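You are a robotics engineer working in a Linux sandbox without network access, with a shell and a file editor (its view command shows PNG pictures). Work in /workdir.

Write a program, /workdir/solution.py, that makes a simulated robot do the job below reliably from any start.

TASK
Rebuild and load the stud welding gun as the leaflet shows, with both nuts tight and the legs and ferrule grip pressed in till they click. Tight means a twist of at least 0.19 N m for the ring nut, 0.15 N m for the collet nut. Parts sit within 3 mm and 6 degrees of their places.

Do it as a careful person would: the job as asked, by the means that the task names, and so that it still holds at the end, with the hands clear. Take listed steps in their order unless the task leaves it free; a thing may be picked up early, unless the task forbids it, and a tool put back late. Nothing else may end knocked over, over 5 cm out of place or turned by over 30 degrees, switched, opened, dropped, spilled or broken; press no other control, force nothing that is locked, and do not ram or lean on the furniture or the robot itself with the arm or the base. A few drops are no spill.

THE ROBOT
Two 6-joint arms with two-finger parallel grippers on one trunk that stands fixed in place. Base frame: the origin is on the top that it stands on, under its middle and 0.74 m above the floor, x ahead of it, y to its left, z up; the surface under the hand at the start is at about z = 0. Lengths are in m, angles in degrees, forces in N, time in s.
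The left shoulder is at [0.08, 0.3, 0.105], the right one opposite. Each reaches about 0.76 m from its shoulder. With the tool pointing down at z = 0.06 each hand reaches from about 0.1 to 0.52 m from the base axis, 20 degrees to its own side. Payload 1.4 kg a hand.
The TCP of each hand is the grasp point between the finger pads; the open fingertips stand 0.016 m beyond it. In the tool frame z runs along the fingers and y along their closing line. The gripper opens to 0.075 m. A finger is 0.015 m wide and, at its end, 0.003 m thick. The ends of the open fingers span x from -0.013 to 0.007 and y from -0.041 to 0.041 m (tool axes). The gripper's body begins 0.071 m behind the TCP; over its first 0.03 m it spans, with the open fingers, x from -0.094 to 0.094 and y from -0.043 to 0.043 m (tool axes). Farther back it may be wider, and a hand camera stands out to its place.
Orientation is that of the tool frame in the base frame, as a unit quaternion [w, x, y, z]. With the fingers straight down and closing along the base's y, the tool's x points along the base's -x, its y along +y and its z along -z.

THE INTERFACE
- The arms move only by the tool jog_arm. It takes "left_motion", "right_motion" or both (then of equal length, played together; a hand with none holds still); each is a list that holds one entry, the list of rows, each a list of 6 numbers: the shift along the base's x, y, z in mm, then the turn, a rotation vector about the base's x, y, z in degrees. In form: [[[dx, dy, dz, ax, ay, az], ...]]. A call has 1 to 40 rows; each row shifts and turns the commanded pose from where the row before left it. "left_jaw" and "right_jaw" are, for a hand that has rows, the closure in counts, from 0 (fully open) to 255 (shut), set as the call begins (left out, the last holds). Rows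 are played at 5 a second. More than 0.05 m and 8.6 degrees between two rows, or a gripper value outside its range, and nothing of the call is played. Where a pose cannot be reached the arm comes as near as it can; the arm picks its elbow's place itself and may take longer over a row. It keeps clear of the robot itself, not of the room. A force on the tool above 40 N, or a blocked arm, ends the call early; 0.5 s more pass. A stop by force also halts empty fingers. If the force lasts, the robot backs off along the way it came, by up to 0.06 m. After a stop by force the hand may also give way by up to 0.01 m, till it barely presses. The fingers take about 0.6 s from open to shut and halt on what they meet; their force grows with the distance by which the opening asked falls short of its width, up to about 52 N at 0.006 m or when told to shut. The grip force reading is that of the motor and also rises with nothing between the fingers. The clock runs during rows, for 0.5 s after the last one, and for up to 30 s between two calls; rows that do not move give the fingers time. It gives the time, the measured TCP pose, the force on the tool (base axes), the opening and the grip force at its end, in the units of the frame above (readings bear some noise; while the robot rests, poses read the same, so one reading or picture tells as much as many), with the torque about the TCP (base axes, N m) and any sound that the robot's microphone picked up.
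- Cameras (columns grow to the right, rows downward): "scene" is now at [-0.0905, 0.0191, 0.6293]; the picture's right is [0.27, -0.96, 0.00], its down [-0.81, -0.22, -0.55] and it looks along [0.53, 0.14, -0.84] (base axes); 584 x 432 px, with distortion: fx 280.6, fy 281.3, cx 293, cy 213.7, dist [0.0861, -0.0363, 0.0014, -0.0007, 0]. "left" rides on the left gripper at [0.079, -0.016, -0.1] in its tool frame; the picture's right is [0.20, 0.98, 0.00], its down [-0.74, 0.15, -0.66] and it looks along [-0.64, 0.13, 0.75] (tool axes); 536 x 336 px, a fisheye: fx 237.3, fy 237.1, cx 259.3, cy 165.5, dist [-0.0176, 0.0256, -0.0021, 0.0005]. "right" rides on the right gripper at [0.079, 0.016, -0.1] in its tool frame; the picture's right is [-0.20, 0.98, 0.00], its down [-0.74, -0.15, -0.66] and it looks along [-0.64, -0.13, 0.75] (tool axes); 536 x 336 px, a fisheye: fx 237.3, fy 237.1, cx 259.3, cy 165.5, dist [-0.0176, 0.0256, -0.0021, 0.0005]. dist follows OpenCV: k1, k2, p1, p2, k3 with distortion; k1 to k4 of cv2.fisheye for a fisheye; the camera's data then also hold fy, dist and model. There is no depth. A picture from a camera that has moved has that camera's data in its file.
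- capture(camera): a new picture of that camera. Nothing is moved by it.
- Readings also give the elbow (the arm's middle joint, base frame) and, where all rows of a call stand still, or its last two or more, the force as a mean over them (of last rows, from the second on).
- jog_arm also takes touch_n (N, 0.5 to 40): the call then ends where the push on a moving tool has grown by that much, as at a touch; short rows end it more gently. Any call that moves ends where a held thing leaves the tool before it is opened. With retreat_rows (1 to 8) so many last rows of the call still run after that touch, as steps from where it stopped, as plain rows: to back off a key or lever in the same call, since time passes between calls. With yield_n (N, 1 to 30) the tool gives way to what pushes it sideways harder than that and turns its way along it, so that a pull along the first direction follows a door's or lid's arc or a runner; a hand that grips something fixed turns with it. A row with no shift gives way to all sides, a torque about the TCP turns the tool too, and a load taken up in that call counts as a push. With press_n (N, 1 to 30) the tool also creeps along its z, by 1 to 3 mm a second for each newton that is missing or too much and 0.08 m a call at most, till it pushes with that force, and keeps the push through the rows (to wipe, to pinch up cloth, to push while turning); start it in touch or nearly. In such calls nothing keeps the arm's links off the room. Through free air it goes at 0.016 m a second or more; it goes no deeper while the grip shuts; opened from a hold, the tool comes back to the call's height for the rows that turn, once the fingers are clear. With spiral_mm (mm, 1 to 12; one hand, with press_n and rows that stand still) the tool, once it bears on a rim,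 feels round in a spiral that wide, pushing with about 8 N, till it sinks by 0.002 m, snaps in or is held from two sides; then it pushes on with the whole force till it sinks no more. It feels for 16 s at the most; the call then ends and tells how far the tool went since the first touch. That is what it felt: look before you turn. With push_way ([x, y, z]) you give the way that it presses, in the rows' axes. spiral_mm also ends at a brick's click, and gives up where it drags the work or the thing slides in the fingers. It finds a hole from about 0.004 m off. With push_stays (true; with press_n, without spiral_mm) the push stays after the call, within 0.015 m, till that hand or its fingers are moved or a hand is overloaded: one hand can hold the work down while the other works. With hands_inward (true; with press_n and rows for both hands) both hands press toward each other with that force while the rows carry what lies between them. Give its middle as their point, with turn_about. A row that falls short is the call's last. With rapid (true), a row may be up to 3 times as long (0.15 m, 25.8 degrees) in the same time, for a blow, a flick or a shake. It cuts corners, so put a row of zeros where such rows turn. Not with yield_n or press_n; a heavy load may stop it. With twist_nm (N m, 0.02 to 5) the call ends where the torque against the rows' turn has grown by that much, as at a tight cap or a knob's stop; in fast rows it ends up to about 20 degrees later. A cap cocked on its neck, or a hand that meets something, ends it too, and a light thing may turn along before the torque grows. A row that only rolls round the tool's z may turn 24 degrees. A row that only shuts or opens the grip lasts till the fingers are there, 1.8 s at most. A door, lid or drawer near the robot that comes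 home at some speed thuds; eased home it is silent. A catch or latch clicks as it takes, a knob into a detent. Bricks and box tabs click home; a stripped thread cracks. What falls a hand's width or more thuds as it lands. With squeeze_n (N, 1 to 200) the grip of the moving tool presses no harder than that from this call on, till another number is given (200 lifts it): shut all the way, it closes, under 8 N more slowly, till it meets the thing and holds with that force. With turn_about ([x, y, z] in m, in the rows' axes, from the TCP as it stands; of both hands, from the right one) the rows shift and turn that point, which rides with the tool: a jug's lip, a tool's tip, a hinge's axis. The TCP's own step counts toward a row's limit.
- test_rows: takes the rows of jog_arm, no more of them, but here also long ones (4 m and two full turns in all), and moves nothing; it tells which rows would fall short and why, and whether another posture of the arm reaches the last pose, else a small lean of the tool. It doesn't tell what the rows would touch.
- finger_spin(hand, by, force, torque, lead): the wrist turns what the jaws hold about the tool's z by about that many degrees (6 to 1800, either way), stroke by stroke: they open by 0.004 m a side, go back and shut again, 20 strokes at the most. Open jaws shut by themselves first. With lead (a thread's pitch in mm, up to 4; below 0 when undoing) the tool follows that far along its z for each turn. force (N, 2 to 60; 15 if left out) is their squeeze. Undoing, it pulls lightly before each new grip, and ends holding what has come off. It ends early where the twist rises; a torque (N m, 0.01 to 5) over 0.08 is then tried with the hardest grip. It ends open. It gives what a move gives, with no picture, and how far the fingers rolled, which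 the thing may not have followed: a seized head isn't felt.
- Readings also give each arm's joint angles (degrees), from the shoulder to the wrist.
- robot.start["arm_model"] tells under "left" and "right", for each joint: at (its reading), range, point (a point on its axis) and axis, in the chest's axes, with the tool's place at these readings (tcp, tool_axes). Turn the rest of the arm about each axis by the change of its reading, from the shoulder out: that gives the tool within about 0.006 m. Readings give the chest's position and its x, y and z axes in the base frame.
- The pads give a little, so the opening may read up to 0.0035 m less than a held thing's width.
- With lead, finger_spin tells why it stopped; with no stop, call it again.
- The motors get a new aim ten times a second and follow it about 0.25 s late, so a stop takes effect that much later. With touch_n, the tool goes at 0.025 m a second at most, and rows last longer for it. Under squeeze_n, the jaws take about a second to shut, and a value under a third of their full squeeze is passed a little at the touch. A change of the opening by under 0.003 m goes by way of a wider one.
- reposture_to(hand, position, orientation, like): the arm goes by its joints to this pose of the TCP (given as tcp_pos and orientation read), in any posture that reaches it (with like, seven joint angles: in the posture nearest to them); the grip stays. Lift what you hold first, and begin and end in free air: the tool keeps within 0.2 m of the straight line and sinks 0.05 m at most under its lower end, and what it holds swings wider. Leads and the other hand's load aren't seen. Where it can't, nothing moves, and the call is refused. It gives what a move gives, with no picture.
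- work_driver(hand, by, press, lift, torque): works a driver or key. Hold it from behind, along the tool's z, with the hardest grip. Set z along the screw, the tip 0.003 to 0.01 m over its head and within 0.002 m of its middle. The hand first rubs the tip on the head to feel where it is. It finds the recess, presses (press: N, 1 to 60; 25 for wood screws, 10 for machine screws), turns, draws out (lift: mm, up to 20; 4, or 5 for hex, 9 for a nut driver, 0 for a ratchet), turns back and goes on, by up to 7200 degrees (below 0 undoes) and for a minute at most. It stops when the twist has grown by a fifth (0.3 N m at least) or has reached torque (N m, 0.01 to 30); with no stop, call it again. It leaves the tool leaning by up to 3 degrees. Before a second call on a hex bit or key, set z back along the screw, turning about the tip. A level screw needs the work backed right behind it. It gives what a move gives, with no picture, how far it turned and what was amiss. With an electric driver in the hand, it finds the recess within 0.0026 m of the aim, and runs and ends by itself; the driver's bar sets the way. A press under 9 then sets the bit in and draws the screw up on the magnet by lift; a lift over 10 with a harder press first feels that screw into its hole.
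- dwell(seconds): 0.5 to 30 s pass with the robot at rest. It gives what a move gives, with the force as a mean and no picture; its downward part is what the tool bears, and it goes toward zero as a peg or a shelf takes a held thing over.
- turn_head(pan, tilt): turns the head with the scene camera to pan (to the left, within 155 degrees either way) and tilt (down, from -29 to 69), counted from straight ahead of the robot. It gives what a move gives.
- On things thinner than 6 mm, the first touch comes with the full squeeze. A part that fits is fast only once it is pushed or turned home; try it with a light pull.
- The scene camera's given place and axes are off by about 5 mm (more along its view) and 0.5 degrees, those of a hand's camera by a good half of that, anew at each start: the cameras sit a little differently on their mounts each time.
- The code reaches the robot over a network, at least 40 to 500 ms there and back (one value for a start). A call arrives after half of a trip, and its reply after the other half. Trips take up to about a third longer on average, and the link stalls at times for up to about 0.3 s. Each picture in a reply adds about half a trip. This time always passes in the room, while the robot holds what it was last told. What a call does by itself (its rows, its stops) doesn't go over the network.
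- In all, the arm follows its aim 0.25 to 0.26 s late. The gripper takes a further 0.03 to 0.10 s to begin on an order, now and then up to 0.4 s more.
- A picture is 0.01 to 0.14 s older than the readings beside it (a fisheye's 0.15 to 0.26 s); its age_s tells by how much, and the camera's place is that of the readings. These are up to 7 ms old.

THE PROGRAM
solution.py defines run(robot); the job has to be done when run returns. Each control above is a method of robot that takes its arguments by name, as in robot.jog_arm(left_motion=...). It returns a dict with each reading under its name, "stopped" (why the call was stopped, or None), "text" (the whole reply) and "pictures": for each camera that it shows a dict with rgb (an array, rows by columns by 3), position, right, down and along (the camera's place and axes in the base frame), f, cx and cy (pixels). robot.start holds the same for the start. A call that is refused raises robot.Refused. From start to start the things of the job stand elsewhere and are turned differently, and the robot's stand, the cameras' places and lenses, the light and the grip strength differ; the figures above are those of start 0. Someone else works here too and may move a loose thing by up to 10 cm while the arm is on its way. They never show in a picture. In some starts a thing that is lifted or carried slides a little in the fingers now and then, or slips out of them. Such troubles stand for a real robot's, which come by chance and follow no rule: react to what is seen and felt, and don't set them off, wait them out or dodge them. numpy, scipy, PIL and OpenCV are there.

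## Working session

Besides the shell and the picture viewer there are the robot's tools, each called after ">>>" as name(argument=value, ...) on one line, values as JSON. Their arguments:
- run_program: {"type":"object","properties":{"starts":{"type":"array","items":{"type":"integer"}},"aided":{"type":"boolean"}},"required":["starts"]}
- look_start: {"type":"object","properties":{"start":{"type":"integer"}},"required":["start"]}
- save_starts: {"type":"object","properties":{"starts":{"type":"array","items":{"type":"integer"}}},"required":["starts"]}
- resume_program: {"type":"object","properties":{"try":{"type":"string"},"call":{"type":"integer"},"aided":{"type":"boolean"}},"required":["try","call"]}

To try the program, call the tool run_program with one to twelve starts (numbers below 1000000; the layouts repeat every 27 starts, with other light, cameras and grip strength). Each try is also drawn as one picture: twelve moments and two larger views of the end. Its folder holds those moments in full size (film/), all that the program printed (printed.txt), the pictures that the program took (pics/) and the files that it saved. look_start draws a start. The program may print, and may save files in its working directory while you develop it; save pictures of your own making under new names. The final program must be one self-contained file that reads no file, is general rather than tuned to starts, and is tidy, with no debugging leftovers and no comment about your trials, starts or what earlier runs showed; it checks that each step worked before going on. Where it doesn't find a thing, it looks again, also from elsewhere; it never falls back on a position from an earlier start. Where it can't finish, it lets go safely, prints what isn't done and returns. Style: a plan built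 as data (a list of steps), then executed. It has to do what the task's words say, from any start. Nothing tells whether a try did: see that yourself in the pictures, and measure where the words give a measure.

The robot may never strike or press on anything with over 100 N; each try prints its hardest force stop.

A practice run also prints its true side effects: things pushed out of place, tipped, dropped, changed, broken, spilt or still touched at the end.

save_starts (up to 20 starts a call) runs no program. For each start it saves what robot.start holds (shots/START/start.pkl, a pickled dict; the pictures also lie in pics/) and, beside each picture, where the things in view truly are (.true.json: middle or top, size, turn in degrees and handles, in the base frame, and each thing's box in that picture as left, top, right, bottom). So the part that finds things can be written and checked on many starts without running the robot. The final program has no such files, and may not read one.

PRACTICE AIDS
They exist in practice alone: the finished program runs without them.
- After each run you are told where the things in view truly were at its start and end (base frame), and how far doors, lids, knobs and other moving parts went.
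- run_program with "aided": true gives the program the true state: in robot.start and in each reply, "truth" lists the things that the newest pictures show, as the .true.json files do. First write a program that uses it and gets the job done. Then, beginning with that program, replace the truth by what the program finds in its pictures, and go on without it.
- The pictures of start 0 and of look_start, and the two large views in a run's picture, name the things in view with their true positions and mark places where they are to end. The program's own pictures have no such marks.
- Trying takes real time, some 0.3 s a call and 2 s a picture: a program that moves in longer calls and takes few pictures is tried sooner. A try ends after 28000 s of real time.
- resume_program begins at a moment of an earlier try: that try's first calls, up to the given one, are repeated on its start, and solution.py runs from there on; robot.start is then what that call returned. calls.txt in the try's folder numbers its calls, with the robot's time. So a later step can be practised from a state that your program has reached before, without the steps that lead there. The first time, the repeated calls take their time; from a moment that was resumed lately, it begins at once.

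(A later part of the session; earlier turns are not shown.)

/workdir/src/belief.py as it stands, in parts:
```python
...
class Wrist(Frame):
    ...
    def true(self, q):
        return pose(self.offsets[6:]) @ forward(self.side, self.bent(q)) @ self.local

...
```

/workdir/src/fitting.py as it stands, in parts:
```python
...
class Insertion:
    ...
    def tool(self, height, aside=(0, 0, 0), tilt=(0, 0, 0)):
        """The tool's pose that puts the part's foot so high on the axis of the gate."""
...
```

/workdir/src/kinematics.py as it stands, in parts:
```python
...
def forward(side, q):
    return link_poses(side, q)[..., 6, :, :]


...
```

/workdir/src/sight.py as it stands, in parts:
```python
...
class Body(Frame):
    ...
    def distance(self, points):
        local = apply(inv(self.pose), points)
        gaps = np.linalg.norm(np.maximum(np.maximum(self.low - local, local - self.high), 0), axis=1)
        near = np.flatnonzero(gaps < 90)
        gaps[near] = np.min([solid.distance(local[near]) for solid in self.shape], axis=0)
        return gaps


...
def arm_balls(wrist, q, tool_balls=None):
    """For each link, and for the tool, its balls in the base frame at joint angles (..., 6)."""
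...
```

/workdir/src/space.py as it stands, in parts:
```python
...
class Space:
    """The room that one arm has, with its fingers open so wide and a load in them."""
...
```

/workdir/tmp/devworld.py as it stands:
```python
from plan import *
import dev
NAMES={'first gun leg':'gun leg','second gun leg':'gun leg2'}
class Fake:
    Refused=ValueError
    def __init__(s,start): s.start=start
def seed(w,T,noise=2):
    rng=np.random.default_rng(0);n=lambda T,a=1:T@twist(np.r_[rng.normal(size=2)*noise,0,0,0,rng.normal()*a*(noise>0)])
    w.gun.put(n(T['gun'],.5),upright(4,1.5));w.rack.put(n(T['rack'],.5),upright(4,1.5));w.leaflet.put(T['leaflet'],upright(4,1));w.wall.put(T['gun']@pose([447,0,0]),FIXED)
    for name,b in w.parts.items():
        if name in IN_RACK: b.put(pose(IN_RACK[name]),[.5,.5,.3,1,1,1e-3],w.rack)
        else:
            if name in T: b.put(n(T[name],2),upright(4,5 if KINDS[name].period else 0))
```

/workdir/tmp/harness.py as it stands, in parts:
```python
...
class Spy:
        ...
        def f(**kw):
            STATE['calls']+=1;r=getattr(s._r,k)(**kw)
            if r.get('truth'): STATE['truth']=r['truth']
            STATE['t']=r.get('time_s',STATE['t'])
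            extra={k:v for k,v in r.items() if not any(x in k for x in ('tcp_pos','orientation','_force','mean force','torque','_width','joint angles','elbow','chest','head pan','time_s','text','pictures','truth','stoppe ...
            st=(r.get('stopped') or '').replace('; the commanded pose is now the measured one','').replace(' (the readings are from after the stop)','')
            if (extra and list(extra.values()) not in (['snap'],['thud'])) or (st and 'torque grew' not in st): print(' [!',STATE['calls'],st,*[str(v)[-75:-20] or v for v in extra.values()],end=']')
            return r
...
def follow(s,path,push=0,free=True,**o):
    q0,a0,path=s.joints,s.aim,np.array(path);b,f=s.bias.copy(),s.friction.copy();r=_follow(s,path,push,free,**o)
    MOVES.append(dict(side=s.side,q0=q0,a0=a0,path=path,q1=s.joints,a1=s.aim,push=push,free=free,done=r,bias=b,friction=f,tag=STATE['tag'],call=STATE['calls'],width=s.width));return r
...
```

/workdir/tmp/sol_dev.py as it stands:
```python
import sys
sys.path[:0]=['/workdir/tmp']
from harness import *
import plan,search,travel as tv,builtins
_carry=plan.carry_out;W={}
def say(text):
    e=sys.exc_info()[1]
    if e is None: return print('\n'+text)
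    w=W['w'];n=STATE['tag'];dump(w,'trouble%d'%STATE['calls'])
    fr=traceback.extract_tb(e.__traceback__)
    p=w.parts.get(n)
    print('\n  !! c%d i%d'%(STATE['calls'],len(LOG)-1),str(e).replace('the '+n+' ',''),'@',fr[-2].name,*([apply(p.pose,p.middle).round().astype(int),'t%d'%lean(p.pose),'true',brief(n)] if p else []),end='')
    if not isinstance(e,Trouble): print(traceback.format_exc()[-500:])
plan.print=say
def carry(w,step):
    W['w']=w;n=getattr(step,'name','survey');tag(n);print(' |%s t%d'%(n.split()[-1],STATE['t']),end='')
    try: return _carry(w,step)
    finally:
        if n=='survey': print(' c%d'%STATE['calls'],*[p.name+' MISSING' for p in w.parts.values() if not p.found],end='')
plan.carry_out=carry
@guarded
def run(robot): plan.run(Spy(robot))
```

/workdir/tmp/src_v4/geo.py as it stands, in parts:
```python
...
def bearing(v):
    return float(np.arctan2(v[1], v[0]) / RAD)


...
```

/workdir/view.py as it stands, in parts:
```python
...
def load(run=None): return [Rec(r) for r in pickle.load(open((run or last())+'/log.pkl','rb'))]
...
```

View /workdir/tmp/a.png

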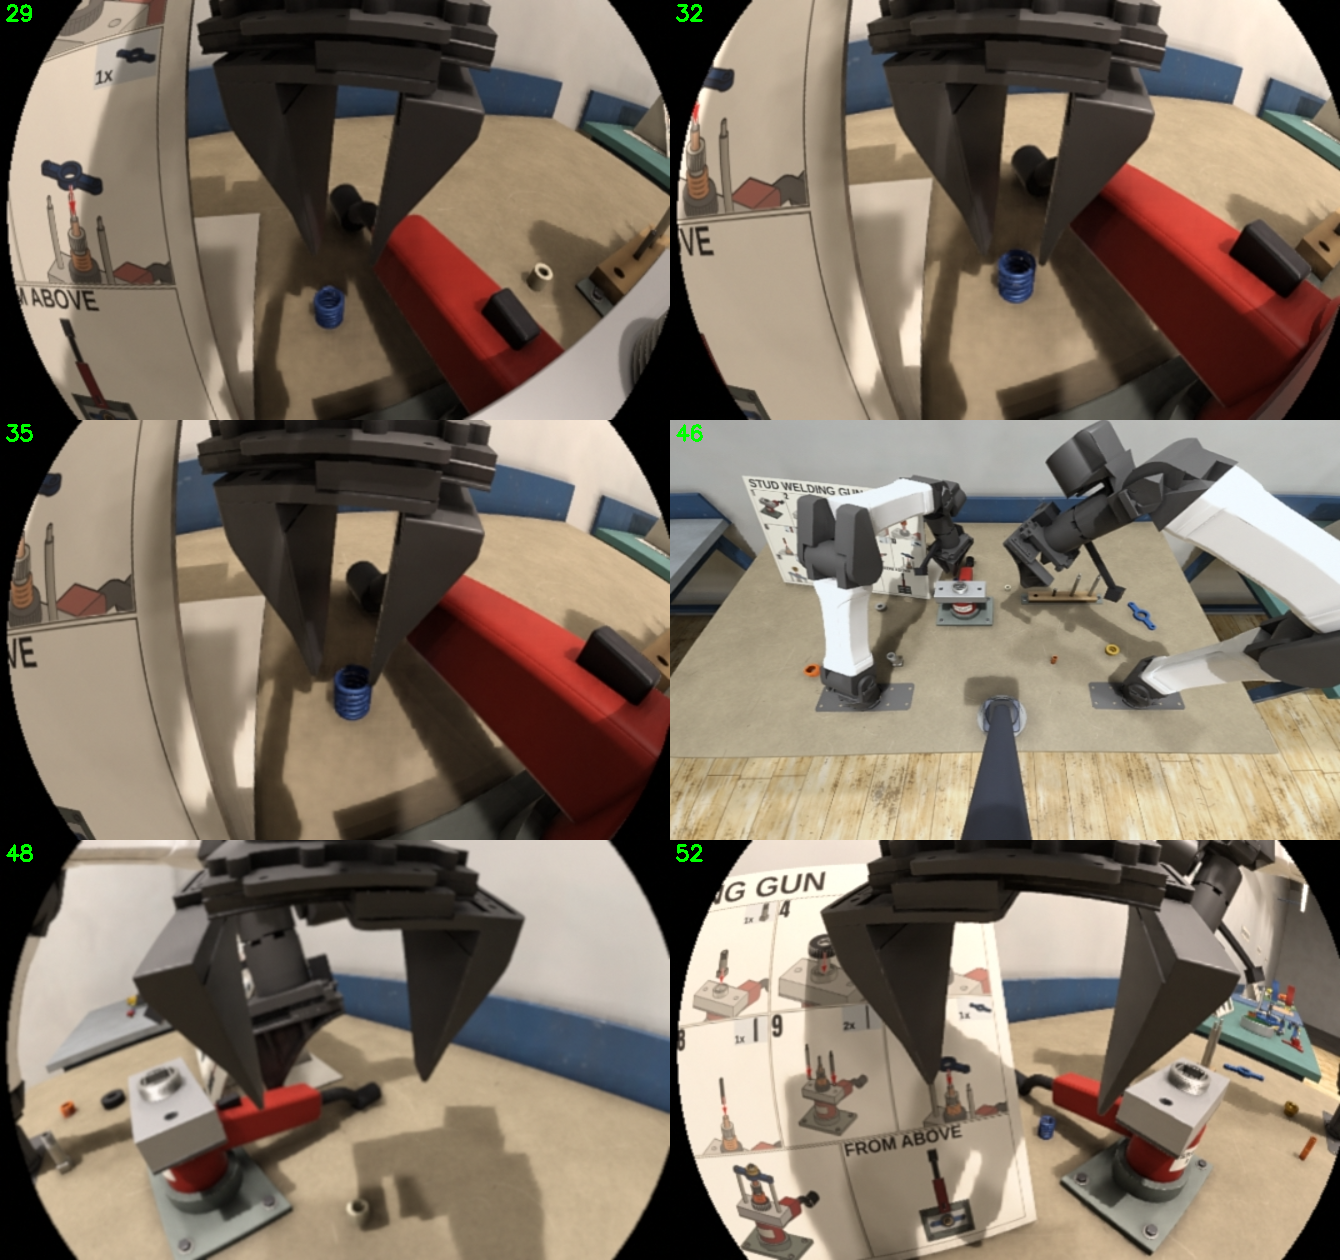

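```bash
cd /workdir && cp tmp/sol_dev.py solution.py && cat src/sight.py src/belief.py | head -330
```

```text
from arm import *

# ---------------------------------------------------------------- measuring in pictures

FIXED = [1e-3] * 6
WORK_AREA = np.array([(x, y, 0.0) for x in range(-60, 661, 15) for y in range(-690, 691, 15)
                      if 110 < np.hypot(x - 60, abs(y) - 300) < 590 and np.hypot(x, y) > 70])


def upright(mm, degrees=0.0):
    """The doubt about something that is known to stand on the table."""
    return [mm, mm, 0.15, 0.1, 0.1, max(degrees, 1e-3)]


class Body(Frame):
    """A rigid thing with a known shape; it counts only once it has been found. Arms give it a berth."""

    tint, berth = None, 0

    def __init__(self, belief, name, shape, T=None):
        super().__init__(belief, np.eye(4) if T is None else T, FIXED)
        self.name, self.shape, self.found = name, shape, T is not None
        corners = np.concatenate([solid.corners for solid in shape])
        self.low, self.high = corners.min(0), corners.max(0)
        self.middle, self.radius = (self.low + self.high) / 2, norm(self.high - self.low) / 2

    def put(self, T, sigma, parent=None):
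        super().put(T, sigma, parent)
        self.found = True

    def distance(self, points):
        local = apply(inv(self.pose), points)
        gaps = np.linalg.norm(np.maximum(np.maximum(self.low - local, local - self.high), 0), axis=1)
        near = np.flatnonzero(gaps < 90)
        gaps[near] = np.min([solid.distance(local[near]) for solid in self.shape], axis=0)
        return gaps


class View:
    """One picture, and the measuring of bodies by their edges in it."""

    def __init__(self, world, name, picture):
        self.world, self.name, self.picture = world, name, picture
        self.camera = world.cameras[name]
        self.hands = {side: hand_shape(side, arm.width) for side, arm in world.arms.items()}
        self.hand_poses = {side: arm.pose for side, arm in world.arms.items() if side != name}
        self.balls = np.concatenate([balls for side, arm in world.arms.items() for balls in
                                     arm_balls(arm.wrist, arm.joints, body_balls(side)[-4:])[:1 if side == name else None]])
        pixels, shown = self.shows(WORK_AREA)
        world.table_colours[name] = picture.calibrate(pixels[shown], world.table_colours.get(name))

    def shows(self, points):
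        """The pixels of points of the base frame, and which of the points are in plain view."""
        local = apply(inv(self.camera.pose), points)
        pixels = self.picture.project(local)
        shown = (local[:, 2] > 10) & self.picture.shows(pixels)
        shown[shown] = ~hidden(local[shown], self.in_front())
        return pixels, shown

    def uncovered(self, *but):
        """For each pixel how free it is (from 0 to 1) of all known things but these and the wall."""
        width, height = map(int, self.picture.size)
        pixels = np.mgrid[1:height:3, 1:width:3][::-1].transpose(1, 2, 0).astype(float)
        covered = hidden(3000 * self.picture.ray(pixels).reshape(-1, 3), self.in_front(None, 0, self.world.wall, *but))
        return cv2.resize(np.float32(~covered.reshape(pixels.shape[:2]) & self.picture.shows(pixels)), (width, height))

    def in_front(self, point=None, radius=0.0, *but):
        """All shapes but these that may hide a ball at the point (or anything), with their poses in the camera."""
        back = inv(self.camera.pose)
        others = [other for other in self.world.bodies if other.found and other not in but]
        if point is not None:
            middle = apply(back, point)
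            ray, reach = unit(middle), norm(middle) + radius

            def crosses(other):
                centre = apply(back @ other.pose, other.middle)
                return norm(centre - ray * np.clip(centre @ ray, 0, reach)) < other.radius + radius

            others = filter(crosses, others)
        return ([(other.shape, back @ other.pose) for other in others]
                + [(shape, back @ self.hand_poses.get(side, self.world.arms[side].pose))
                   for side, shape in self.hands.items()]
                + [([Balls(self.balls)], back)])

    def fit(self, shape, predicted, doubt, covers, tint=None):
        """The pose near the predicted one that lays the shape on the picture's edges."""
        outline = Outline(self.picture, shape, predicted, covers, tint)
        if len(outline) < 12:
            return None
        T, flow = predicted, outline.flow(predicted)
        if np.einsum("nij,jk,nik->", flow, doubt, flow) / len(outline) > 1:
            T = predicted @ twist(outline.search(predicted, doubt))
        for i, blur in enumerate((1.5, 1.2, 1.0, 0.8, 0.8)):
            if i % 2 == 0 and T is not predicted:
                outline = Outline(self.picture, shape, T, covers, tint)
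                if len(outline) < 12:
                    return None
            weights, values, trust = outline.equations(T, blur)
            values = values + weights @ untwist(inv(predicted) @ T)
            error = doubt @ weights.T @ np.linalg.solve(weights @ doubt @ weights.T + np.eye(6), values)
            T = predicted @ twist(error)
        return Fit(T, weights, values, trust, outline.contrast(T), outline)

    def find(self, body, extra=0, change=np.eye(4)):
        """Fits a body where it is believed to be, or after a change of its pose, with extra doubt."""
        T, back = self.world.belief.relative(self.camera, body)[0] @ change, adjoint(inv(change))
        doubt = back @ self.world.belief.doubt(self.camera, body) @ back.T + extra
        return self.fit(body.shape, T, doubt, self.in_front(apply(body.pose, body.middle), body.radius, body), body.tint)

    def measure(self, body, least=0.4):
        """Sharpens the belief with the body's edges; tells whether it was seen about where expected."""
        fit = self.find(body) if body.found else None
        if fit is None:
            return False
        wrist = self.camera.parent
        if fit.merit < 0.9 and self.name in SIDES and wrist is not body.parent:
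            wider = self.find(body, spread(wrist.PLAY, inv(body.pose) @ wrist.pose))
            if wider is not None and wider.merit > max(fit.merit + 0.12, least + 0.15):
                wrist.loosen(wrist.PLAY)
                fit = wider
        if fit.merit >= least:
            self.world.belief.fuse(self.camera, body, fit.weights, fit.values)
        return fit.merit >= least

    def measure_fingers(self):
        belief, wrist = self.world.belief, self.camera.parent
        fit = self.fit(self.hands[self.name], inv(self.camera.local), belief.doubt(self.camera, wrist), [])
        if fit is not None and fit.trust > 0.3:
            belief.fuse(self.camera, wrist, fit.weights, fit.values)


@dataclass
class Fit:
    """A measured pose in a camera, its equations, and how well edges and tint agree with it."""
    pose: np.ndarray
    weights: np.ndarray
    values: np.ndarray
    trust: float
    contrast: float
    outline: Outline

    @property
    def merit(self):
        return self.trust + 0.5 * max(self.contrast, 0)


def arm_balls(wrist, q, tool_balls=None):
    """For each link, and for the tool, its balls in the base frame at joint angles (..., 6)."""
    poses = link_poses(wrist.side, wrist.bent(q))
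    groups = []
    for i, balls in enumerate([*LINK_BALLS, *([] if tool_balls is None else [tool_balls])]):
        balls, T = np.asarray(balls, float), poses[..., i, :, :]
        centres = balls[:, :3] @ np.swapaxes(T[..., :3, :3], -1, -2) + T[..., None, :3, 3] + wrist.offsets[6:]
        groups.append(np.concatenate([centres, np.broadcast_to(balls[:, 3:], centres.shape[:-1] + (1,))], -1))
    return groups
from kinematics import *

# ---------------------------------------------------------------- what is where: one Kalman filter


def adjoint(T):
    """Turns a twist in the frame T into the same twist in T's parent."""
    R, p = T[:3, :3], T[:3, 3]
    return np.block([[R, np.cross(p, R.T).T * RAD], [np.zeros((3, 3)), R]])


def spread(sigma, about=None):
    """The covariance of a twist with these deviations along the axes of the frame about."""
    covariance = np.diag(np.square(sigma, dtype=float))
    return covariance if about is None else adjoint(about) @ covariance @ adjoint(about).T


class Belief:
    """The joint uncertainty of all frames: hands, cameras, fixtures and parts."""

    def __init__(self):
        self.frames = []
        self.covariance = np.zeros((0, 0))

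    def add(self, sigma):
        start = len(self.covariance)
        self.covariance = np.pad(self.covariance, (0, len(sigma)))
        self.covariance[start:, start:] = spread(sigma)
        return slice(start, start + len(sigma))

    def relative(self, a, b):
        """The pose of frame b in frame a (None is the table), and its derivative by the state."""
        if a is None:
            return b.pose, b.jacobian()
        T = inv(a.pose) @ b.pose
        return T, b.jacobian() - adjoint(inv(T)) @ a.jacobian()

    def doubt(self, a, b):
        J = self.relative(a, b)[1]
        return J @ self.covariance @ J.T

    def fuse(self, a, b, weights, values):
        """Takes in that weights @ (the error twist of b in a) was measured as values, at unit noise."""
        H = weights @ self.relative(a, b)[1]
        cross = self.covariance @ H.T
        gain = cross @ np.linalg.inv(H @ cross + np.eye(len(H)))
        self.covariance = self.covariance - gain @ cross.T
        self.covariance = (self.covariance + self.covariance.T) / 2
        for frame in self.frames:
            frame.correct(gain @ values)

    def rewrite(self, slot, rows, noise):
        """Replaces the errors in slot by rows @ (the state's error) plus noise."""
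        F = np.eye(len(self.covariance))
        F[slot] = rows
        self.covariance = F @ self.covariance @ F.T
        self.covariance[slot, slot] += noise


class Frame:
    """An uncertain pose that rides on a parent frame, or stands on the table."""

    def __init__(self, belief, T, sigma, parent=None):
        self.belief, self.local, self.parent = belief, T, parent
        self.slot = belief.add(sigma)
        belief.frames.append(self)

    @property
    def pose(self):
        return self.local if self.parent is None else self.parent.pose @ self.local

    @property
    def position(self):
        return self.pose[:3, 3]

    def own_rows(self):
        return np.eye(len(self.belief.covariance))[self.slot]

    def jacobian(self):
        if self.parent is None:
            return self.own_rows()
        return self.own_rows() + adjoint(inv(self.local)) @ self.parent.jacobian()

    def correct(self, error):
        self.local = self.local @ twist(error[self.slot])

    def put(self, T, sigma, parent=None):
        """Forgets all that was known and starts from T in the parent."""
        self.local, self.parent = T, parent
        self.belief.rewrite(self.slot, 0, spread(sigma))

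    def ride(self, parent):
        """Stays where it is, but from now on moves with this parent."""
        self.local, rows = self.belief.relative(parent, self)
        self.parent = parent
        self.belief.rewrite(self.slot, rows, 0)

    def reframe(self, T):
        """Takes in that it lies at T in its own former frame."""
        self.local = self.local @ T
        self.belief.rewrite(self.slot, adjoint(inv(T)) @ self.own_rows(), 0)

    def loosen(self, sigma, about=None):
        self.belief.covariance[self.slot, self.slot] += spread(sigma, about)

    def tie(self, other, T, sigma, about=None):
        """Takes in that this frame lies at T in the other, within sigma along the axes of about."""
        weights = np.diag(1 / np.array(sigma, float)) @ adjoint(np.eye(4) if about is None else inv(about))
        error = untwist(inv(self.belief.relative(other, self)[0]) @ T)
        self.belief.fuse(other, self, weights, weights @ error)


class Wrist(Frame):
    """Where a hand truly is: the read joints plus their offsets and sag, a shift, and a drifting rest."""

    DRIFT = np.array([0.8, 0.8, 0.8, 0.25, 0.25, 0.25])
    PLAY = 3.5 * DRIFT
    OFFSETS = np.array([1.0, 0.8, 0.8, 2.6, 2.2, 2.6, 11, 9, 4])

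    def __init__(self, belief, side):
        super().__init__(belief, np.eye(4), self.DRIFT)
        self.side, self.joints, self.sag, self.offsets = side, None, None, np.zeros(9)
        self.offset_slot = belief.add(self.OFFSETS)

    def forget(self, share):
        """Doubts what has been learnt of the offsets by a share of their first doubt."""
        self.belief.covariance[self.offset_slot, self.offset_slot] += spread(share * self.OFFSETS)

    def bent(self, q):
        return q + self.offsets[:6] + sag(self.side, q)

    def true(self, q):
        return pose(self.offsets[6:]) @ forward(self.side, self.bent(q)) @ self.local

    def joints_for(self, T):
        """What the joints have to read for the hand to be truly at T."""
        q = inverse(self.side, pose(-self.offsets[6:]) @ T @ inv(self.local)) - self.offsets[:6]
        return q - sag(self.side, q - sag(self.side, q))

    @property
    def pose(self):
        return pose(self.offsets[6:]) @ forward(self.side, self.joints + self.offsets[:6] + self.sag) @ self.local

    def jacobian(self):
        J, back = self.own_rows(), self.pose[:3, :3].T
        rates = np.hstack([joint_rates(self.side, self.joints + self.offsets[:6]), np.eye(6, 3)])
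        J[:, self.offset_slot] = np.kron(np.eye(2), back) @ rates
        return J

    def correct(self, error):
        super().correct(error)
        self.offsets = self.offsets + error[self.offset_slot]

    def move(self, joints):
        if self.joints is not None and norm(joints - self.joints) > 0.15:
            kept = np.exp(-0.01 - norm(joints - self.joints) / 120)
            self.local = twist(kept * untwist(self.local))
            self.belief.rewrite(self.slot, kept * self.own_rows(), spread(self.DRIFT) * (1 - kept ** 2))
        self.joints, self.sag = joints, sag(self.side, joints)
```

>>> run_program(starts=[209], aided=true)

```text
start 209: the program ran to its end; ended at 317 s after 94 calls; force stops 0; side effects: none; picture: runs/039_start209/film.png
truly, at the start (base frame, m): plunge spring middle [0.452, 0.144, 0.011], turned 9.0 degrees; gun piston middle [0.151, 0.248, 0.029], turned 91.0 degrees; dust bellows middle [0.131, 0.432, 0.011], turned -179.0 degrees; stud collet middle [0.152, -0.125, 0.019], turned -96.0 degrees; long weld stud middle [0.38, -0.145, 0.029], turned -90.0 degrees; foot plate middle [0.31, -0.377, 0.006], turned 21.0 degrees; ceramic ferrule middle [0.421, -0.017, 0.008], turned 158.0 degrees; ring nut middle [0.232, 0.397, 0.008], turned -35.0 degrees; collet nut middle [0.34, 0.329, 0.008], turned 177.0 degrees; gun leg middle [0.38, -0.195, 0.063], turned -90.0 degrees; gun leg middle [0.38, -0.245, 0.063], turned -90.0 degrees; ferrule grip middle [0.185, -0.27, 0.01], turned -177.0 degrees; leaflet middle [0.505, 0.396, 0.133], turned -99.0 degrees
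truly, at the end (base frame, m): gun piston middle [0.151, 0.248, 0.029], turned 91.0 degrees; dust bellows middle [0.131, 0.432, 0.011], turned -179.0 degrees; stud collet middle [0.152, -0.125, 0.019], turned -96.0 degrees; long weld stud middle [0.38, -0.145, 0.029], turned -90.0 degrees; foot plate middle [0.31, -0.377, 0.006], turned 21.0 degrees; ceramic ferrule middle [0.421, -0.017, 0.008], turned 158.0 degrees; ring nut middle [0.232, 0.397, 0.008], turned -35.0 degrees; collet nut middle [0.34, 0.329, 0.008], turned 177.0 degrees; gun leg middle [0.38, -0.195, 0.063], turned -90.0 degrees; gun leg middle [0.38, -0.245, 0.063], turned -90.0 degrees; ferrule grip middle [0.185, -0.27, 0.01], turned -177.0 degrees; leaflet middle [0.5, 0.411, 0.133], turned -101.0 degrees
 |survey t0 c16 |spring t47
  !! c29 i11 is not between the fingers @ close_on [452 153  11] t0 true (448,135 z0-22 t0 y5)
  !! c36 i14 no arm can bring to its place @ fetch [451 143  11] t0 true (448,135 z0-22 t0 y5)
  !! c40 i14 no arm can bring to its place @ fetch [451 143  11] t0 true (448,135 z0-22 t0 y5)
  !! c52 i18 no arm can bring to its place @ fetch [451 143  11] t0 true 
  !! c56 i18 no arm can bring to its place @ fetch [451 143  11] t0 true 
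  !! c60 i18 no arm can bring to its place @ fetch [451 143  11] t0 true 
  !! c72 i22 no arm can bring to its place @ fetch [452 143  11] t0 true 
  !! c76 i22 no arm can bring to its place @ fetch [452 143  11] t0 true 
  !! c80 i22 no arm can bring to its place @ fetch [452 143  11] t0 true 
  !! c92 i26 no arm can bring to its place @ fetch [452 142  11] t0 true (448,135 z0-22 t0 y5)
Not done: fitting the plunge spring, fitting the gun piston, fitting the ring nut, tightening the ring nut, fitting the dust bellows, fitting the stud collet, fitting the collet nut, tightening the collet nut, fitting the long weld stud, fitting the first gun leg, fitting the second gun leg, fitting the foot plate, fitting the ferrule grip, fitting the ceramic ferrule.
real 278 s cpu 131 s
```

```bash
cd /workdir && cat tmp/show.py && cat > tmp/q1.py <<'E'
from harness import *
L=pickle.load(open('/workdir/runs/039_start209/log.pkl','rb'))
for i,r in enumerate(L[:16]):
    P=r['poses'];f=lambda n:(P[n][:3,3].round(1),round(bearing(P[n][:3,0]),1)) if n in P else None
    T={t['name']:(np.round(np.array(t['centre'][:2])*1000),t['yaw']) for t in r['truth'] or [] if t['name'] in('leaflet','plunge spring')}
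    print(i,r['cam'],r['call'],'gun',f('gun body'),'leaf',f('leaflet'),'spr',f('plunge spring'),'L',r['wrists']['left'][:3,3].round(),T,[(a[0][:5],round(a[1],2)) for a in r['fits'] if a[0][:4] in('plun','gun ','leaf') and a[0]!='gun piston'])
M=pickle.load(open('/workdir/runs/039_start209/moves.pkl','rb'))
for m in M:
    if 17<m['call']<32: print(m['call'],m['side'],m['done'],(m['path'][-1]-m['q1']).round(2),forward(m['side'],m['path'][-1])[:3,3].round(1),forward(m['side'],m['q1'])[:3,3].round(1))
E
./py tmp/q1.py; ./py tmp/show.py 039_start209 8 9 10 11
```

```text
import sys
from dev import *
def pic(r):
    p=Picture.__new__(Picture);p.rgb=r['rgb'];p.fisheye=r['data'][4];return p
def full(r):
    g,f,c,k,fe=r['data'];return Picture(dict(right=g[:3,0],down=g[:3,1],along=g[:3,2],position=g[:3,3]/1000,rgb=r['rgb'],f=f[0],fy=f[1],cx=c[0],cy=c[1],dist=k[:5 if not fe else 4],model='fisheye' if fe else None))
def show(L,idx,cols=3,half=(100,75),out=600,dots=True,centre=None,path='/workdir/tmp/a.png'):
    ims=[]
    for i in idx:
        r=L[i];pts=[f[2] for f in r['fits'] if f[0]!='fingers'] if dots else []
        if r['cam']=='scene': im=overlay(pic(r),pts,centre=(292,216),half=(292,292*half[1]/half[0]),out=out,gain=1.3)
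        else: im=overlay(pic(r),pts,centre=centre or (268,135),half=half,out=out,gain=1.3)
        ims.append(im)
    sheet(ims,cols,path,labels=['%d %s %s'%(i,L[i]['cam'],L[i]['tag']) for i in idx])
def table(L,idx=None):
    for i in idx or range(len(L)):
        r=L[i];print(i,r['cam'],r['tag'],r['call'],' '.join('%s:%.2f%s'%(f[0].split()[-1][:6],f[1],np.round(f[3],1).tolist() if f[0]!='fingers' and '-v' in sys.argv else '') for f in r['fits']))
if __name__=='__main__':
    a=[x for x in sys.argv[1:] if x[0]!='-'];run=glob.glob('/workdir/runs/%s*'%a[0])[0] if a and a[0]!='last' else None;L=load(run)
    idx=[j for x in a[1:] for j in (range(int(x.split(':')[0]),min(len(L),int(x.split(':')[1]))) if ':' in x else [int(x)])]
    if '-t' in sys.argv or not idx: table(L,idx)
    if idx: show(L,idx,dots='-n' not in sys.argv,**(dict(half=(260,165),out=620,centre=(260,166)) if '-w' in sys.argv else {}))
0 scene 0 gun None leaf None spr None L [303. 295. 122.] {'plunge spring': (array([452., 144.]), 9.0), 'leaflet': (array([505., 396.]), -99.0)} []
1 right 0 gun None leaf None spr None L [303. 295. 122.] {'plunge spring': (array([452., 144.]), 9.0), 'leaflet': (array([505., 396.]), -99.0)} []
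2 left 0 gun None leaf None spr None L [303. 295. 122.] {'plunge spring': (array([452., 144.]), 9.0), 'leaflet': (array([505., 396.]), -99.0)} []
3 scene 4 gun (array([332.1, 109.8,  -0. ]), 0.5) leaf (array([503.4, 406.9,  -0. ]), -98.8) spr None L [238. 298. 341.] {'plunge spring': (array([452., 144.]), 9.0), 'leaflet': (array([505., 396.]), -99.0)} [('gun b', 0.72), ('gun b', 0.72), ('gun b', 0.27), ('gun b', 0.33), ('gun b', 0.15), ('gun b', 0.18), ('gun b', 0.35), ('gun b', 0.32), ('gun b', 0.72), ('leafl', 0.89), ('leafl', 0.9), ('leafl', 0.89), ('leafl', 0.88), ('leafl', 0.65), ('leafl', 0.87), ('leafl', 0.89), ('leafl', 0.3), ('leafl', 0.67), ('leafl', 0.66), ('leafl', 0.22), ('leafl', 0.28), ('leafl', 0.27), ('leafl', 0.62), ('leafl', 0.63), ('leafl', 0.34), ('leafl', 0.9), ('leafl', 0.67), ('leafl', 0.66), ('leafl', 0.23), ('leafl', 0.24), ('leafl', 0.22), ('leafl', 0.23), ('leafl', 0.13), ('leafl', 0.17), ('leafl', 0.22), ('leafl', 0.29), ('leafl', 0.15), ('leafl', 0.36), ('leafl', 0.62), ('leafl', 0.22), ('leafl', 0.15), ('leafl', 0.25), ('leafl', 0.16), ('leafl', 0.33), ('leafl', 0.22), ('leafl', 0.18), ('leafl', 0.21), ('leafl', 0.16), ('leafl', 0.28), ('leafl', 0.9)]
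4 left 7 gun (array([331.8, 108.8,   0. ]), 0.3) leaf (array([503.8, 406. ,  -0. ]), -98.8) spr None L [258. 190. 166.] {'plunge spring': (array([452., 144.]), 9.0), 'leaflet': (array([505., 396.]), -99.0)} [('gun b', 0.7), ('gun b', 0.7)]
5 left 9 gun (array([331.8, 109. ,   0. ]), 0.2) leaf (array([504.3, 405.8,  -0. ]), -98.9) spr (array([453.6, 153.3,  -0. ]), 0.0) L [361. 230. 138.] {'plunge spring': (array([452., 144.]), 9.0), 'leaflet': (array([505., 396.]), -99.0)} [('gun b', 0.71), ('gun b', 0.71)]
6 right 12 gun (array([332. , 108.8,   0.1]), 0.3) leaf (array([504.5, 405.6,  -0. ]), -98.9) spr (array([453.7, 153.1,  -0. ]), 0.0) L [227. 347. 336.] {'plunge spring': (array([452., 144.]), 9.0), 'leaflet': (array([505., 396.]), -99.0)} [('gun b', 0.59), ('gun b', 0.59)]
7 right 14 gun (array([332.2, 108.6,   0.1]), 0.3) leaf (array([504.9, 405.2,  -0. ]), -99.0) spr (array([453.9, 152.7,  -0. ]), 0.0) L [227. 347. 336.] {'plunge spring': (array([452., 144.]), 9.0), 'leaflet': (array([505., 396.]), -99.0)} [('gun b', 0.55), ('gun b', 0.55)]
8 scene 16 gun (array([331.9, 108.3,   0.1]), 0.3) leaf (array([504.6, 404.9,  -0. ]), -99.0) spr (array([453.6, 152.5,  -0. ]), 0.0) L [227. 347. 337.] {'leaflet': (array([505., 396.]), -99.0)} [('gun b', 0.68), ('plung', 0.88)]
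9 left 19 gun (array([331.6, 108.3,   0.2]), 0.3) leaf (array([504. , 405.1,  -0. ]), -98.9) spr (array([452.8, 152.4,   0. ]), -0.0) L [447. 150.  82.] {'plunge spring': (array([452., 144.]), 9.0), 'leaflet': (array([505., 396.]), -99.0)} [('gun b', 0.58), ('gun b', 0.61), ('plung', 0.72), ('plung', 0.72)]
10 left 21 gun (array([331.3, 108.8,   0.2]), 0.2) leaf (array([503.5, 405.2,  -0. ]), -98.9) spr (array([452.4, 152.6,   0. ]), -0.0) L [450. 155.  41.] {'plunge spring': (array([452., 144.]), 9.0), 'leaflet': (array([505., 396.]), -99.0)} [('gun b', 0.54), ('gun b', 0.52), ('plung', 0.59)]
11 left 23 gun (array([331.4, 109. ,   0.3]), 0.3) leaf (array([503.5, 405.6,  -0. ]), -98.9) spr (array([452.3, 153. ,  -0.2]), -0.0) L [451. 155.  39.] {'plunge spring': (array([452., 144.]), 9.0), 'leaflet': (array([505., 396.]), -99.0)} [('gun b', 0.24), ('gun b', 0.46), ('plung', 0.69)]
12 scene 32 gun (array([331.2, 108.8,   0.3]), 0.3) leaf (array([503.3, 405.5,  -0. ]), -98.9) spr None L [445. 153.  68.] {'plunge spring': (array([448., 135.]), 5.0), 'leaflet': (array([505., 396.]), -99.0)} [('gun b', 0.68)]
13 right 34 gun (array([331.6, 108. ,   0.3]), 0.2) leaf (array([504. , 404.5,  -0. ]), -98.9) spr None L [445. 152.  68.] {'plunge spring': (array([448., 135.]), 5.0), 'leaflet': (array([505., 396.]), -99.0)} [('gun b', 0.6), ('gun b', 0.61)]
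14 left 36 gun (array([331.9, 107.8,   0.5]), 0.2) leaf (array([504.8, 404.3,  -0. ]), -99.0) spr None L [362. 271. 152.] {'plunge spring': (array([448., 135.]), 5.0), 'leaflet': (array([500., 411.]), -101.0)} [('gun b', 0.7), ('gun b', 0.7)]
15 left 44 gun (array([332. , 107.7,   0.4]), 0.1) leaf (array([505.2, 404. ,  -0. ]), -99.1) spr (array([451.2, 142.8,   0. ]), 0.0) L [283. 160. 180.] {'leaflet': (array([500., 411.]), -101.0)} [('gun b', 0.65), ('gun b', 0.65), ('plung', 0.59)]
18 left True [-0.07 -0.    0.68  0.09  0.35 -0.12] [446.3 140.4  82.4] [449.1 138.6  85.5]
20 left True [-0.09  0.09  0.05 -0.51  0.08  0.36] [453.2 141.8  45.2] [451.8 143.1  46. ]
22 left True [ 0.12  0.66  0.4  -1.06 -0.44  0.05] [453.3 140.9  37. ] [451.9 142.   43.4]
24 left True [-0.25  1.06 -0.27 -0.23 -0.77  0.01] [453.5 138.3  33.8] [454.1 142.5  40.2]
25 left True [-0.2   0.71  0.19 -0.62 -0.77  0.2 ] [453.6 138.4  33.9] [454.3 142.3  39.8]
26 left True [-0.37  0.61  0.21 -0.63 -0.22  0.1 ] [453.5 138.3  34. ] [454.  141.9  39.2]
29 left True [-0.03 -1.56 -0.2   0.41  1.04  0.03] [447.4 142.1  83.2] [446.5 139.5  71.4]
```

View /workdir/tmp/a.png

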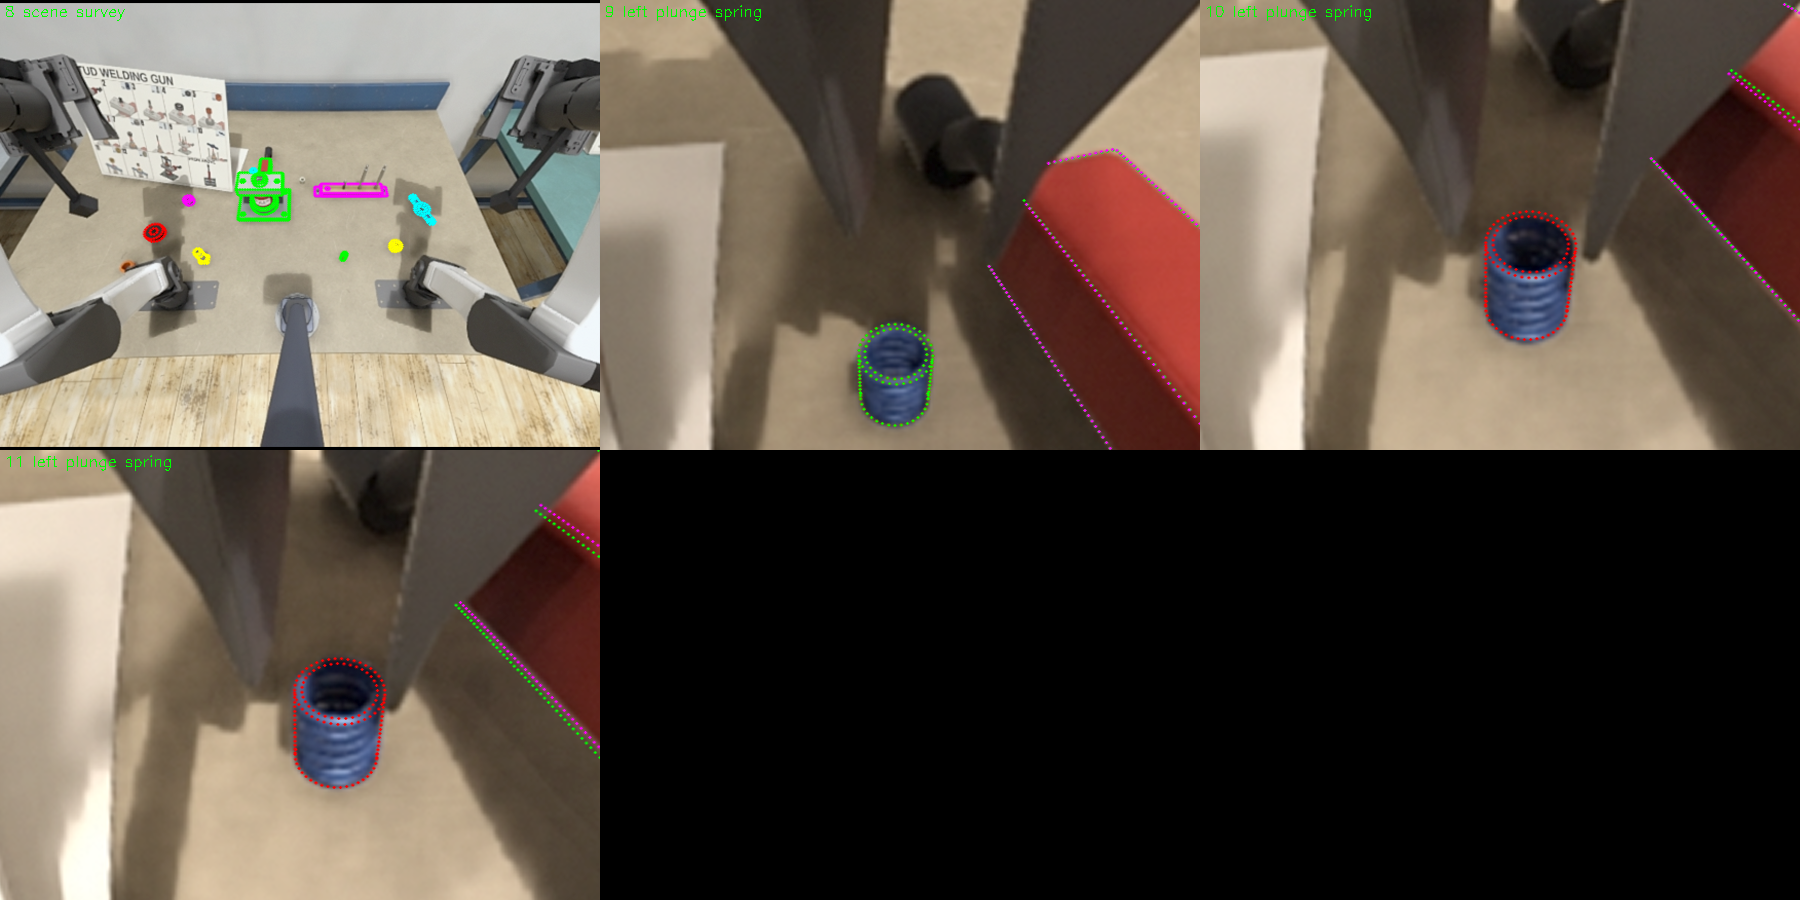

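```bash
cd /workdir && cat > tmp/q2.py <<'E'
from harness import *
w=pickle.load(open('/workdir/runs/039_start209/trouble29.pkl','rb'))
M=pickle.load(open('/workdir/runs/039_start209/moves.pkl','rb'))
arm=w.arms['left']
def rep(q,width=29):
    sp=Space(w,arm,width,alone=True)
    g=arm_balls(arm.wrist,q[None],sp.tool)
    out=[]
    for b in sp.bodies:
        best=min(((b.distance(G[0,:,:3])-G[0,:,3]).min(),i,int((b.distance(G[0,:,:3])-G[0,:,3]).argmin())) for i,G in enumerate(g))
        if best[0]<25: out.append('%s %.1f L%d b%d'%(b.name,*best))
    return out
for m in M:
    if 17<m['call']<37 and m['side']=='left':
        T=arm.wrist.true(m['q1']);print(m['call'],m['q1'].round(1),T[:3,3].round(),T[:3,2].round(2),T[:3,1].round(2),rep(m['q1']),'goal',rep(m['path'][-1]),m['bias'].round(2),m['friction'].round(2))
m=[m for m in M if m['call']==35][0]
for q in m['path'][:14]: print(q.round(1),arm.wrist.true(q)[:3,3].round(),rep(q,75))
print(Space(w,arm,29).tool[:15])
E
./py tmp/q2.py
```

```text
18 [-23.5  31.4 -17.5 -26.9   0.   -9.1] [447. 154.  83.] [ 0.17 -0.09 -0.98] [0.49 0.87 0.  ] ['gun body 10.4 L6 b73', 'leaflet 1.2 L6 b7', 'arm foot -19.8 L0 b0'] goal ['gun body 10.0 L6 b65', 'leaflet 0.6 L6 b7', 'arm foot -19.8 L0 b0'] [ 0.16  0.27 -0.18  0.13 -0.29 -0.17] [0.26 0.49 0.63 0.49 0.3  0.56]
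20 [-23.   33.6 -11.9 -33.4   0.3 -10. ] [450. 158.  44.] [ 0.15 -0.08 -0.98] [0.49 0.87 0.01] ['gun body 1.8 L6 b41', 'leaflet -2.6 L6 b7', 'arm foot -19.8 L0 b0'] goal ['gun body 0.3 L6 b14', 'leaflet -1.6 L6 b7', 'arm foot -19.8 L0 b0'] [ 0.13  0.27  0.06  0.17 -0.15 -0.22] [0.25 0.49 0.54 0.48 0.35 0.54]
22 [-23.2  33.7 -11.4 -34.1   0.7  -9.9] [450. 157.  41.] [ 0.16 -0.07 -0.98] [0.49 0.87 0.01] ['gun body 0.5 L6 b14', 'leaflet -1.1 L6 b7', 'arm foot -19.8 L0 b0'] goal ['gun body -0.4 L6 b35', 'leaflet 2.5 L6 b7', 'arm foot -19.8 L0 b0'] [ 0.09  0.31  0.08 -0.03 -0.11 -0.08] [0.24 0.5  0.54 0.55 0.37 0.49]
24 [-23.   34.  -11.1 -34.9   0.5  -9.9] [452. 157.  38.] [ 0.16 -0.08 -0.98] [0.49 0.87 0.01] ['gun body 1.1 L6 b14', 'leaflet 0.9 L6 b7', 'arm foot -19.8 L0 b0'] goal ['gun body -2.8 L6 b35', 'leaflet 5.3 L6 b7', 'arm foot -19.8 L0 b0'] [ 0.14  0.55  0.24 -0.27 -0.11 -0.06] [0.22 0.59 0.6  0.64 0.37 0.5 ]
25 [-22.8  34.3 -11.6 -34.5  -0.1 -10.1] [453. 157.  38.] [ 0.15 -0.09 -0.98] [0.49 0.87 0.  ] ['gun body 1.2 L6 b41', 'leaflet 1.9 L6 b7', 'arm foot -19.8 L0 b0'] goal ['gun body -2.5 L6 b41', 'leaflet 5.3 L3 b0', 'arm foot -19.8 L0 b0'] [ 0.14  0.79  0.24 -0.37 -0.35 -0.06] [0.22 0.68 0.6  0.68 0.46 0.5 ]
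26 [-22.8  34.4 -11.6 -34.5  -0.2 -10.2] [452. 157.  37.] [ 0.15 -0.09 -0.98] [0.5  0.87 0.  ] ['gun body 0.8 L6 b35', 'leaflet 2.2 L6 b7', 'arm foot -19.8 L0 b0'] goal ['gun body -2.7 L6 b41', 'leaflet 5.4 L6 b7', 'arm foot -19.8 L0 b0'] [ 0.14  1.03  0.32 -0.61 -0.59 -0.06] [0.22 0.77 0.57 0.77 0.55 0.5 ]
29 [-23.   33.7 -18.  -25.9  -1.5 -10.3] [445. 154.  70.] [ 0.12 -0.1  -0.99] [ 0.5   0.86 -0.02] ['gun body 6.3 L6 b57', 'leaflet 0.1 L6 b7', 'arm foot -19.8 L0 b0'] goal ['gun body 11.7 L6 b65', 'leaflet -1.7 L6 b7', 'arm foot -19.8 L0 b0'] [-0.01  1.27  0.4  -0.85 -0.68 -0.06] [0.28 0.86 0.61 0.86 0.58 0.5 ]
35 [ -3.7  -2.7  10.9 -26.9 -16.6 -45.3] [360. 272. 152.] [ 0.27 -0.32 -0.91] [ 0.75  0.67 -0.01] ['arm foot -19.8 L0 b0'] goal ['arm foot -19.8 L0 b0'] [-0.01  1.27  0.4  -0.85 -0.68 -0.06] [0.28 0.86 0.61 0.86 0.58 0.5 ]
[-23.3  33.9 -19.5 -26.5  -2.4 -11. ] [452. 148.  75.] ['gun body -3.1 L6 b79', 'leaflet 1.7 L6 b24', 'arm foot -19.8 L0 b0']
[-24.1  33.7 -23.7 -27.2  -3.6 -12.7] [468. 132.  96.] ['gun body 19.9 L6 b79', 'leaflet 5.7 L6 b24', 'arm foot -19.8 L0 b0']
[-24.8  33.4 -28.  -28.   -4.9 -14.4] [482. 117. 120.] ['leaflet 13.1 L6 b24', 'arm foot -19.8 L0 b0']
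[-25.1  33.3 -29.6 -28.3  -5.4 -15. ] [487. 111. 129.] ['leaflet 17.5 L6 b24', 'arm foot -19.8 L0 b0']
[-24.7  31.6 -27.8 -27.5  -5.1 -15.5] [480. 119. 133.] ['leaflet 11.0 L6 b24', 'arm foot -19.8 L0 b0']
[-23.6  27.1 -23.3 -25.5  -4.6 -16.7] [460. 140. 141.] ['leaflet -1.9 L6 b24', 'arm foot -19.8 L0 b0']
[-22.1  21.  -17.  -22.8  -3.7 -18.4] [431. 167. 150.] ['leaflet -0.4 L6 b72', 'arm foot -19.8 L0 b0']
[-21.   16.5 -12.4 -20.9  -3.2 -19.6] [408. 185. 156.] ['leaflet 5.7 L6 b16', 'arm foot -19.8 L0 b0']
[-20.5  14.7 -10.6 -20.1  -2.9 -20.1] [399. 193. 158.] ['leaflet 14.3 L6 b16', 'arm foot -19.8 L0 b0']
[-18.9  13.   -8.6 -20.7  -4.2 -22.5] [395. 202. 158.] ['leaflet 19.3 L6 b16', 'arm foot -19.8 L0 b0']
[-14.8   8.5  -3.4 -22.1  -7.4 -28.6] [387. 225. 160.] ['arm foot -19.8 L0 b0']
[ -9.1   2.3   3.6 -24.  -11.8 -36.9] [372. 252. 160.] ['arm foot -19.8 L0 b0']
[ -5.   -2.1   8.7 -25.4 -15.  -42.9] [361. 269. 158.] ['arm foot -19.8 L0 b0']
[ -3.4  -3.9  10.8 -25.9 -16.3 -45.3] [356. 276. 157.] ['arm foot -19.8 L0 b0']
[[ -80.  -30.  -77.   14.]
 [ -80.   30.  -77.   14.]
 [ -56.  -30.  -77.   14.]
 [ -56.   30.  -77.   14.]
 [ -30.  -30.  -77.   14.]
 [ -30.   30.  -77.   14.]
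 [  -5.  -30.  -77.   14.]
 [  -5.   30.  -77.   14.]
 [ -44.    0.  -98.   37.]
 [ -79.    0.  -86.   20.]
 [  -8.    0.  -78.   17.]
 [   0.  -16. -132.   15.]
 [  25.  -16. -125.   15.]
 [  52.  -16. -118.   14.]
 [  81.  -16. -106.   22.]]
```

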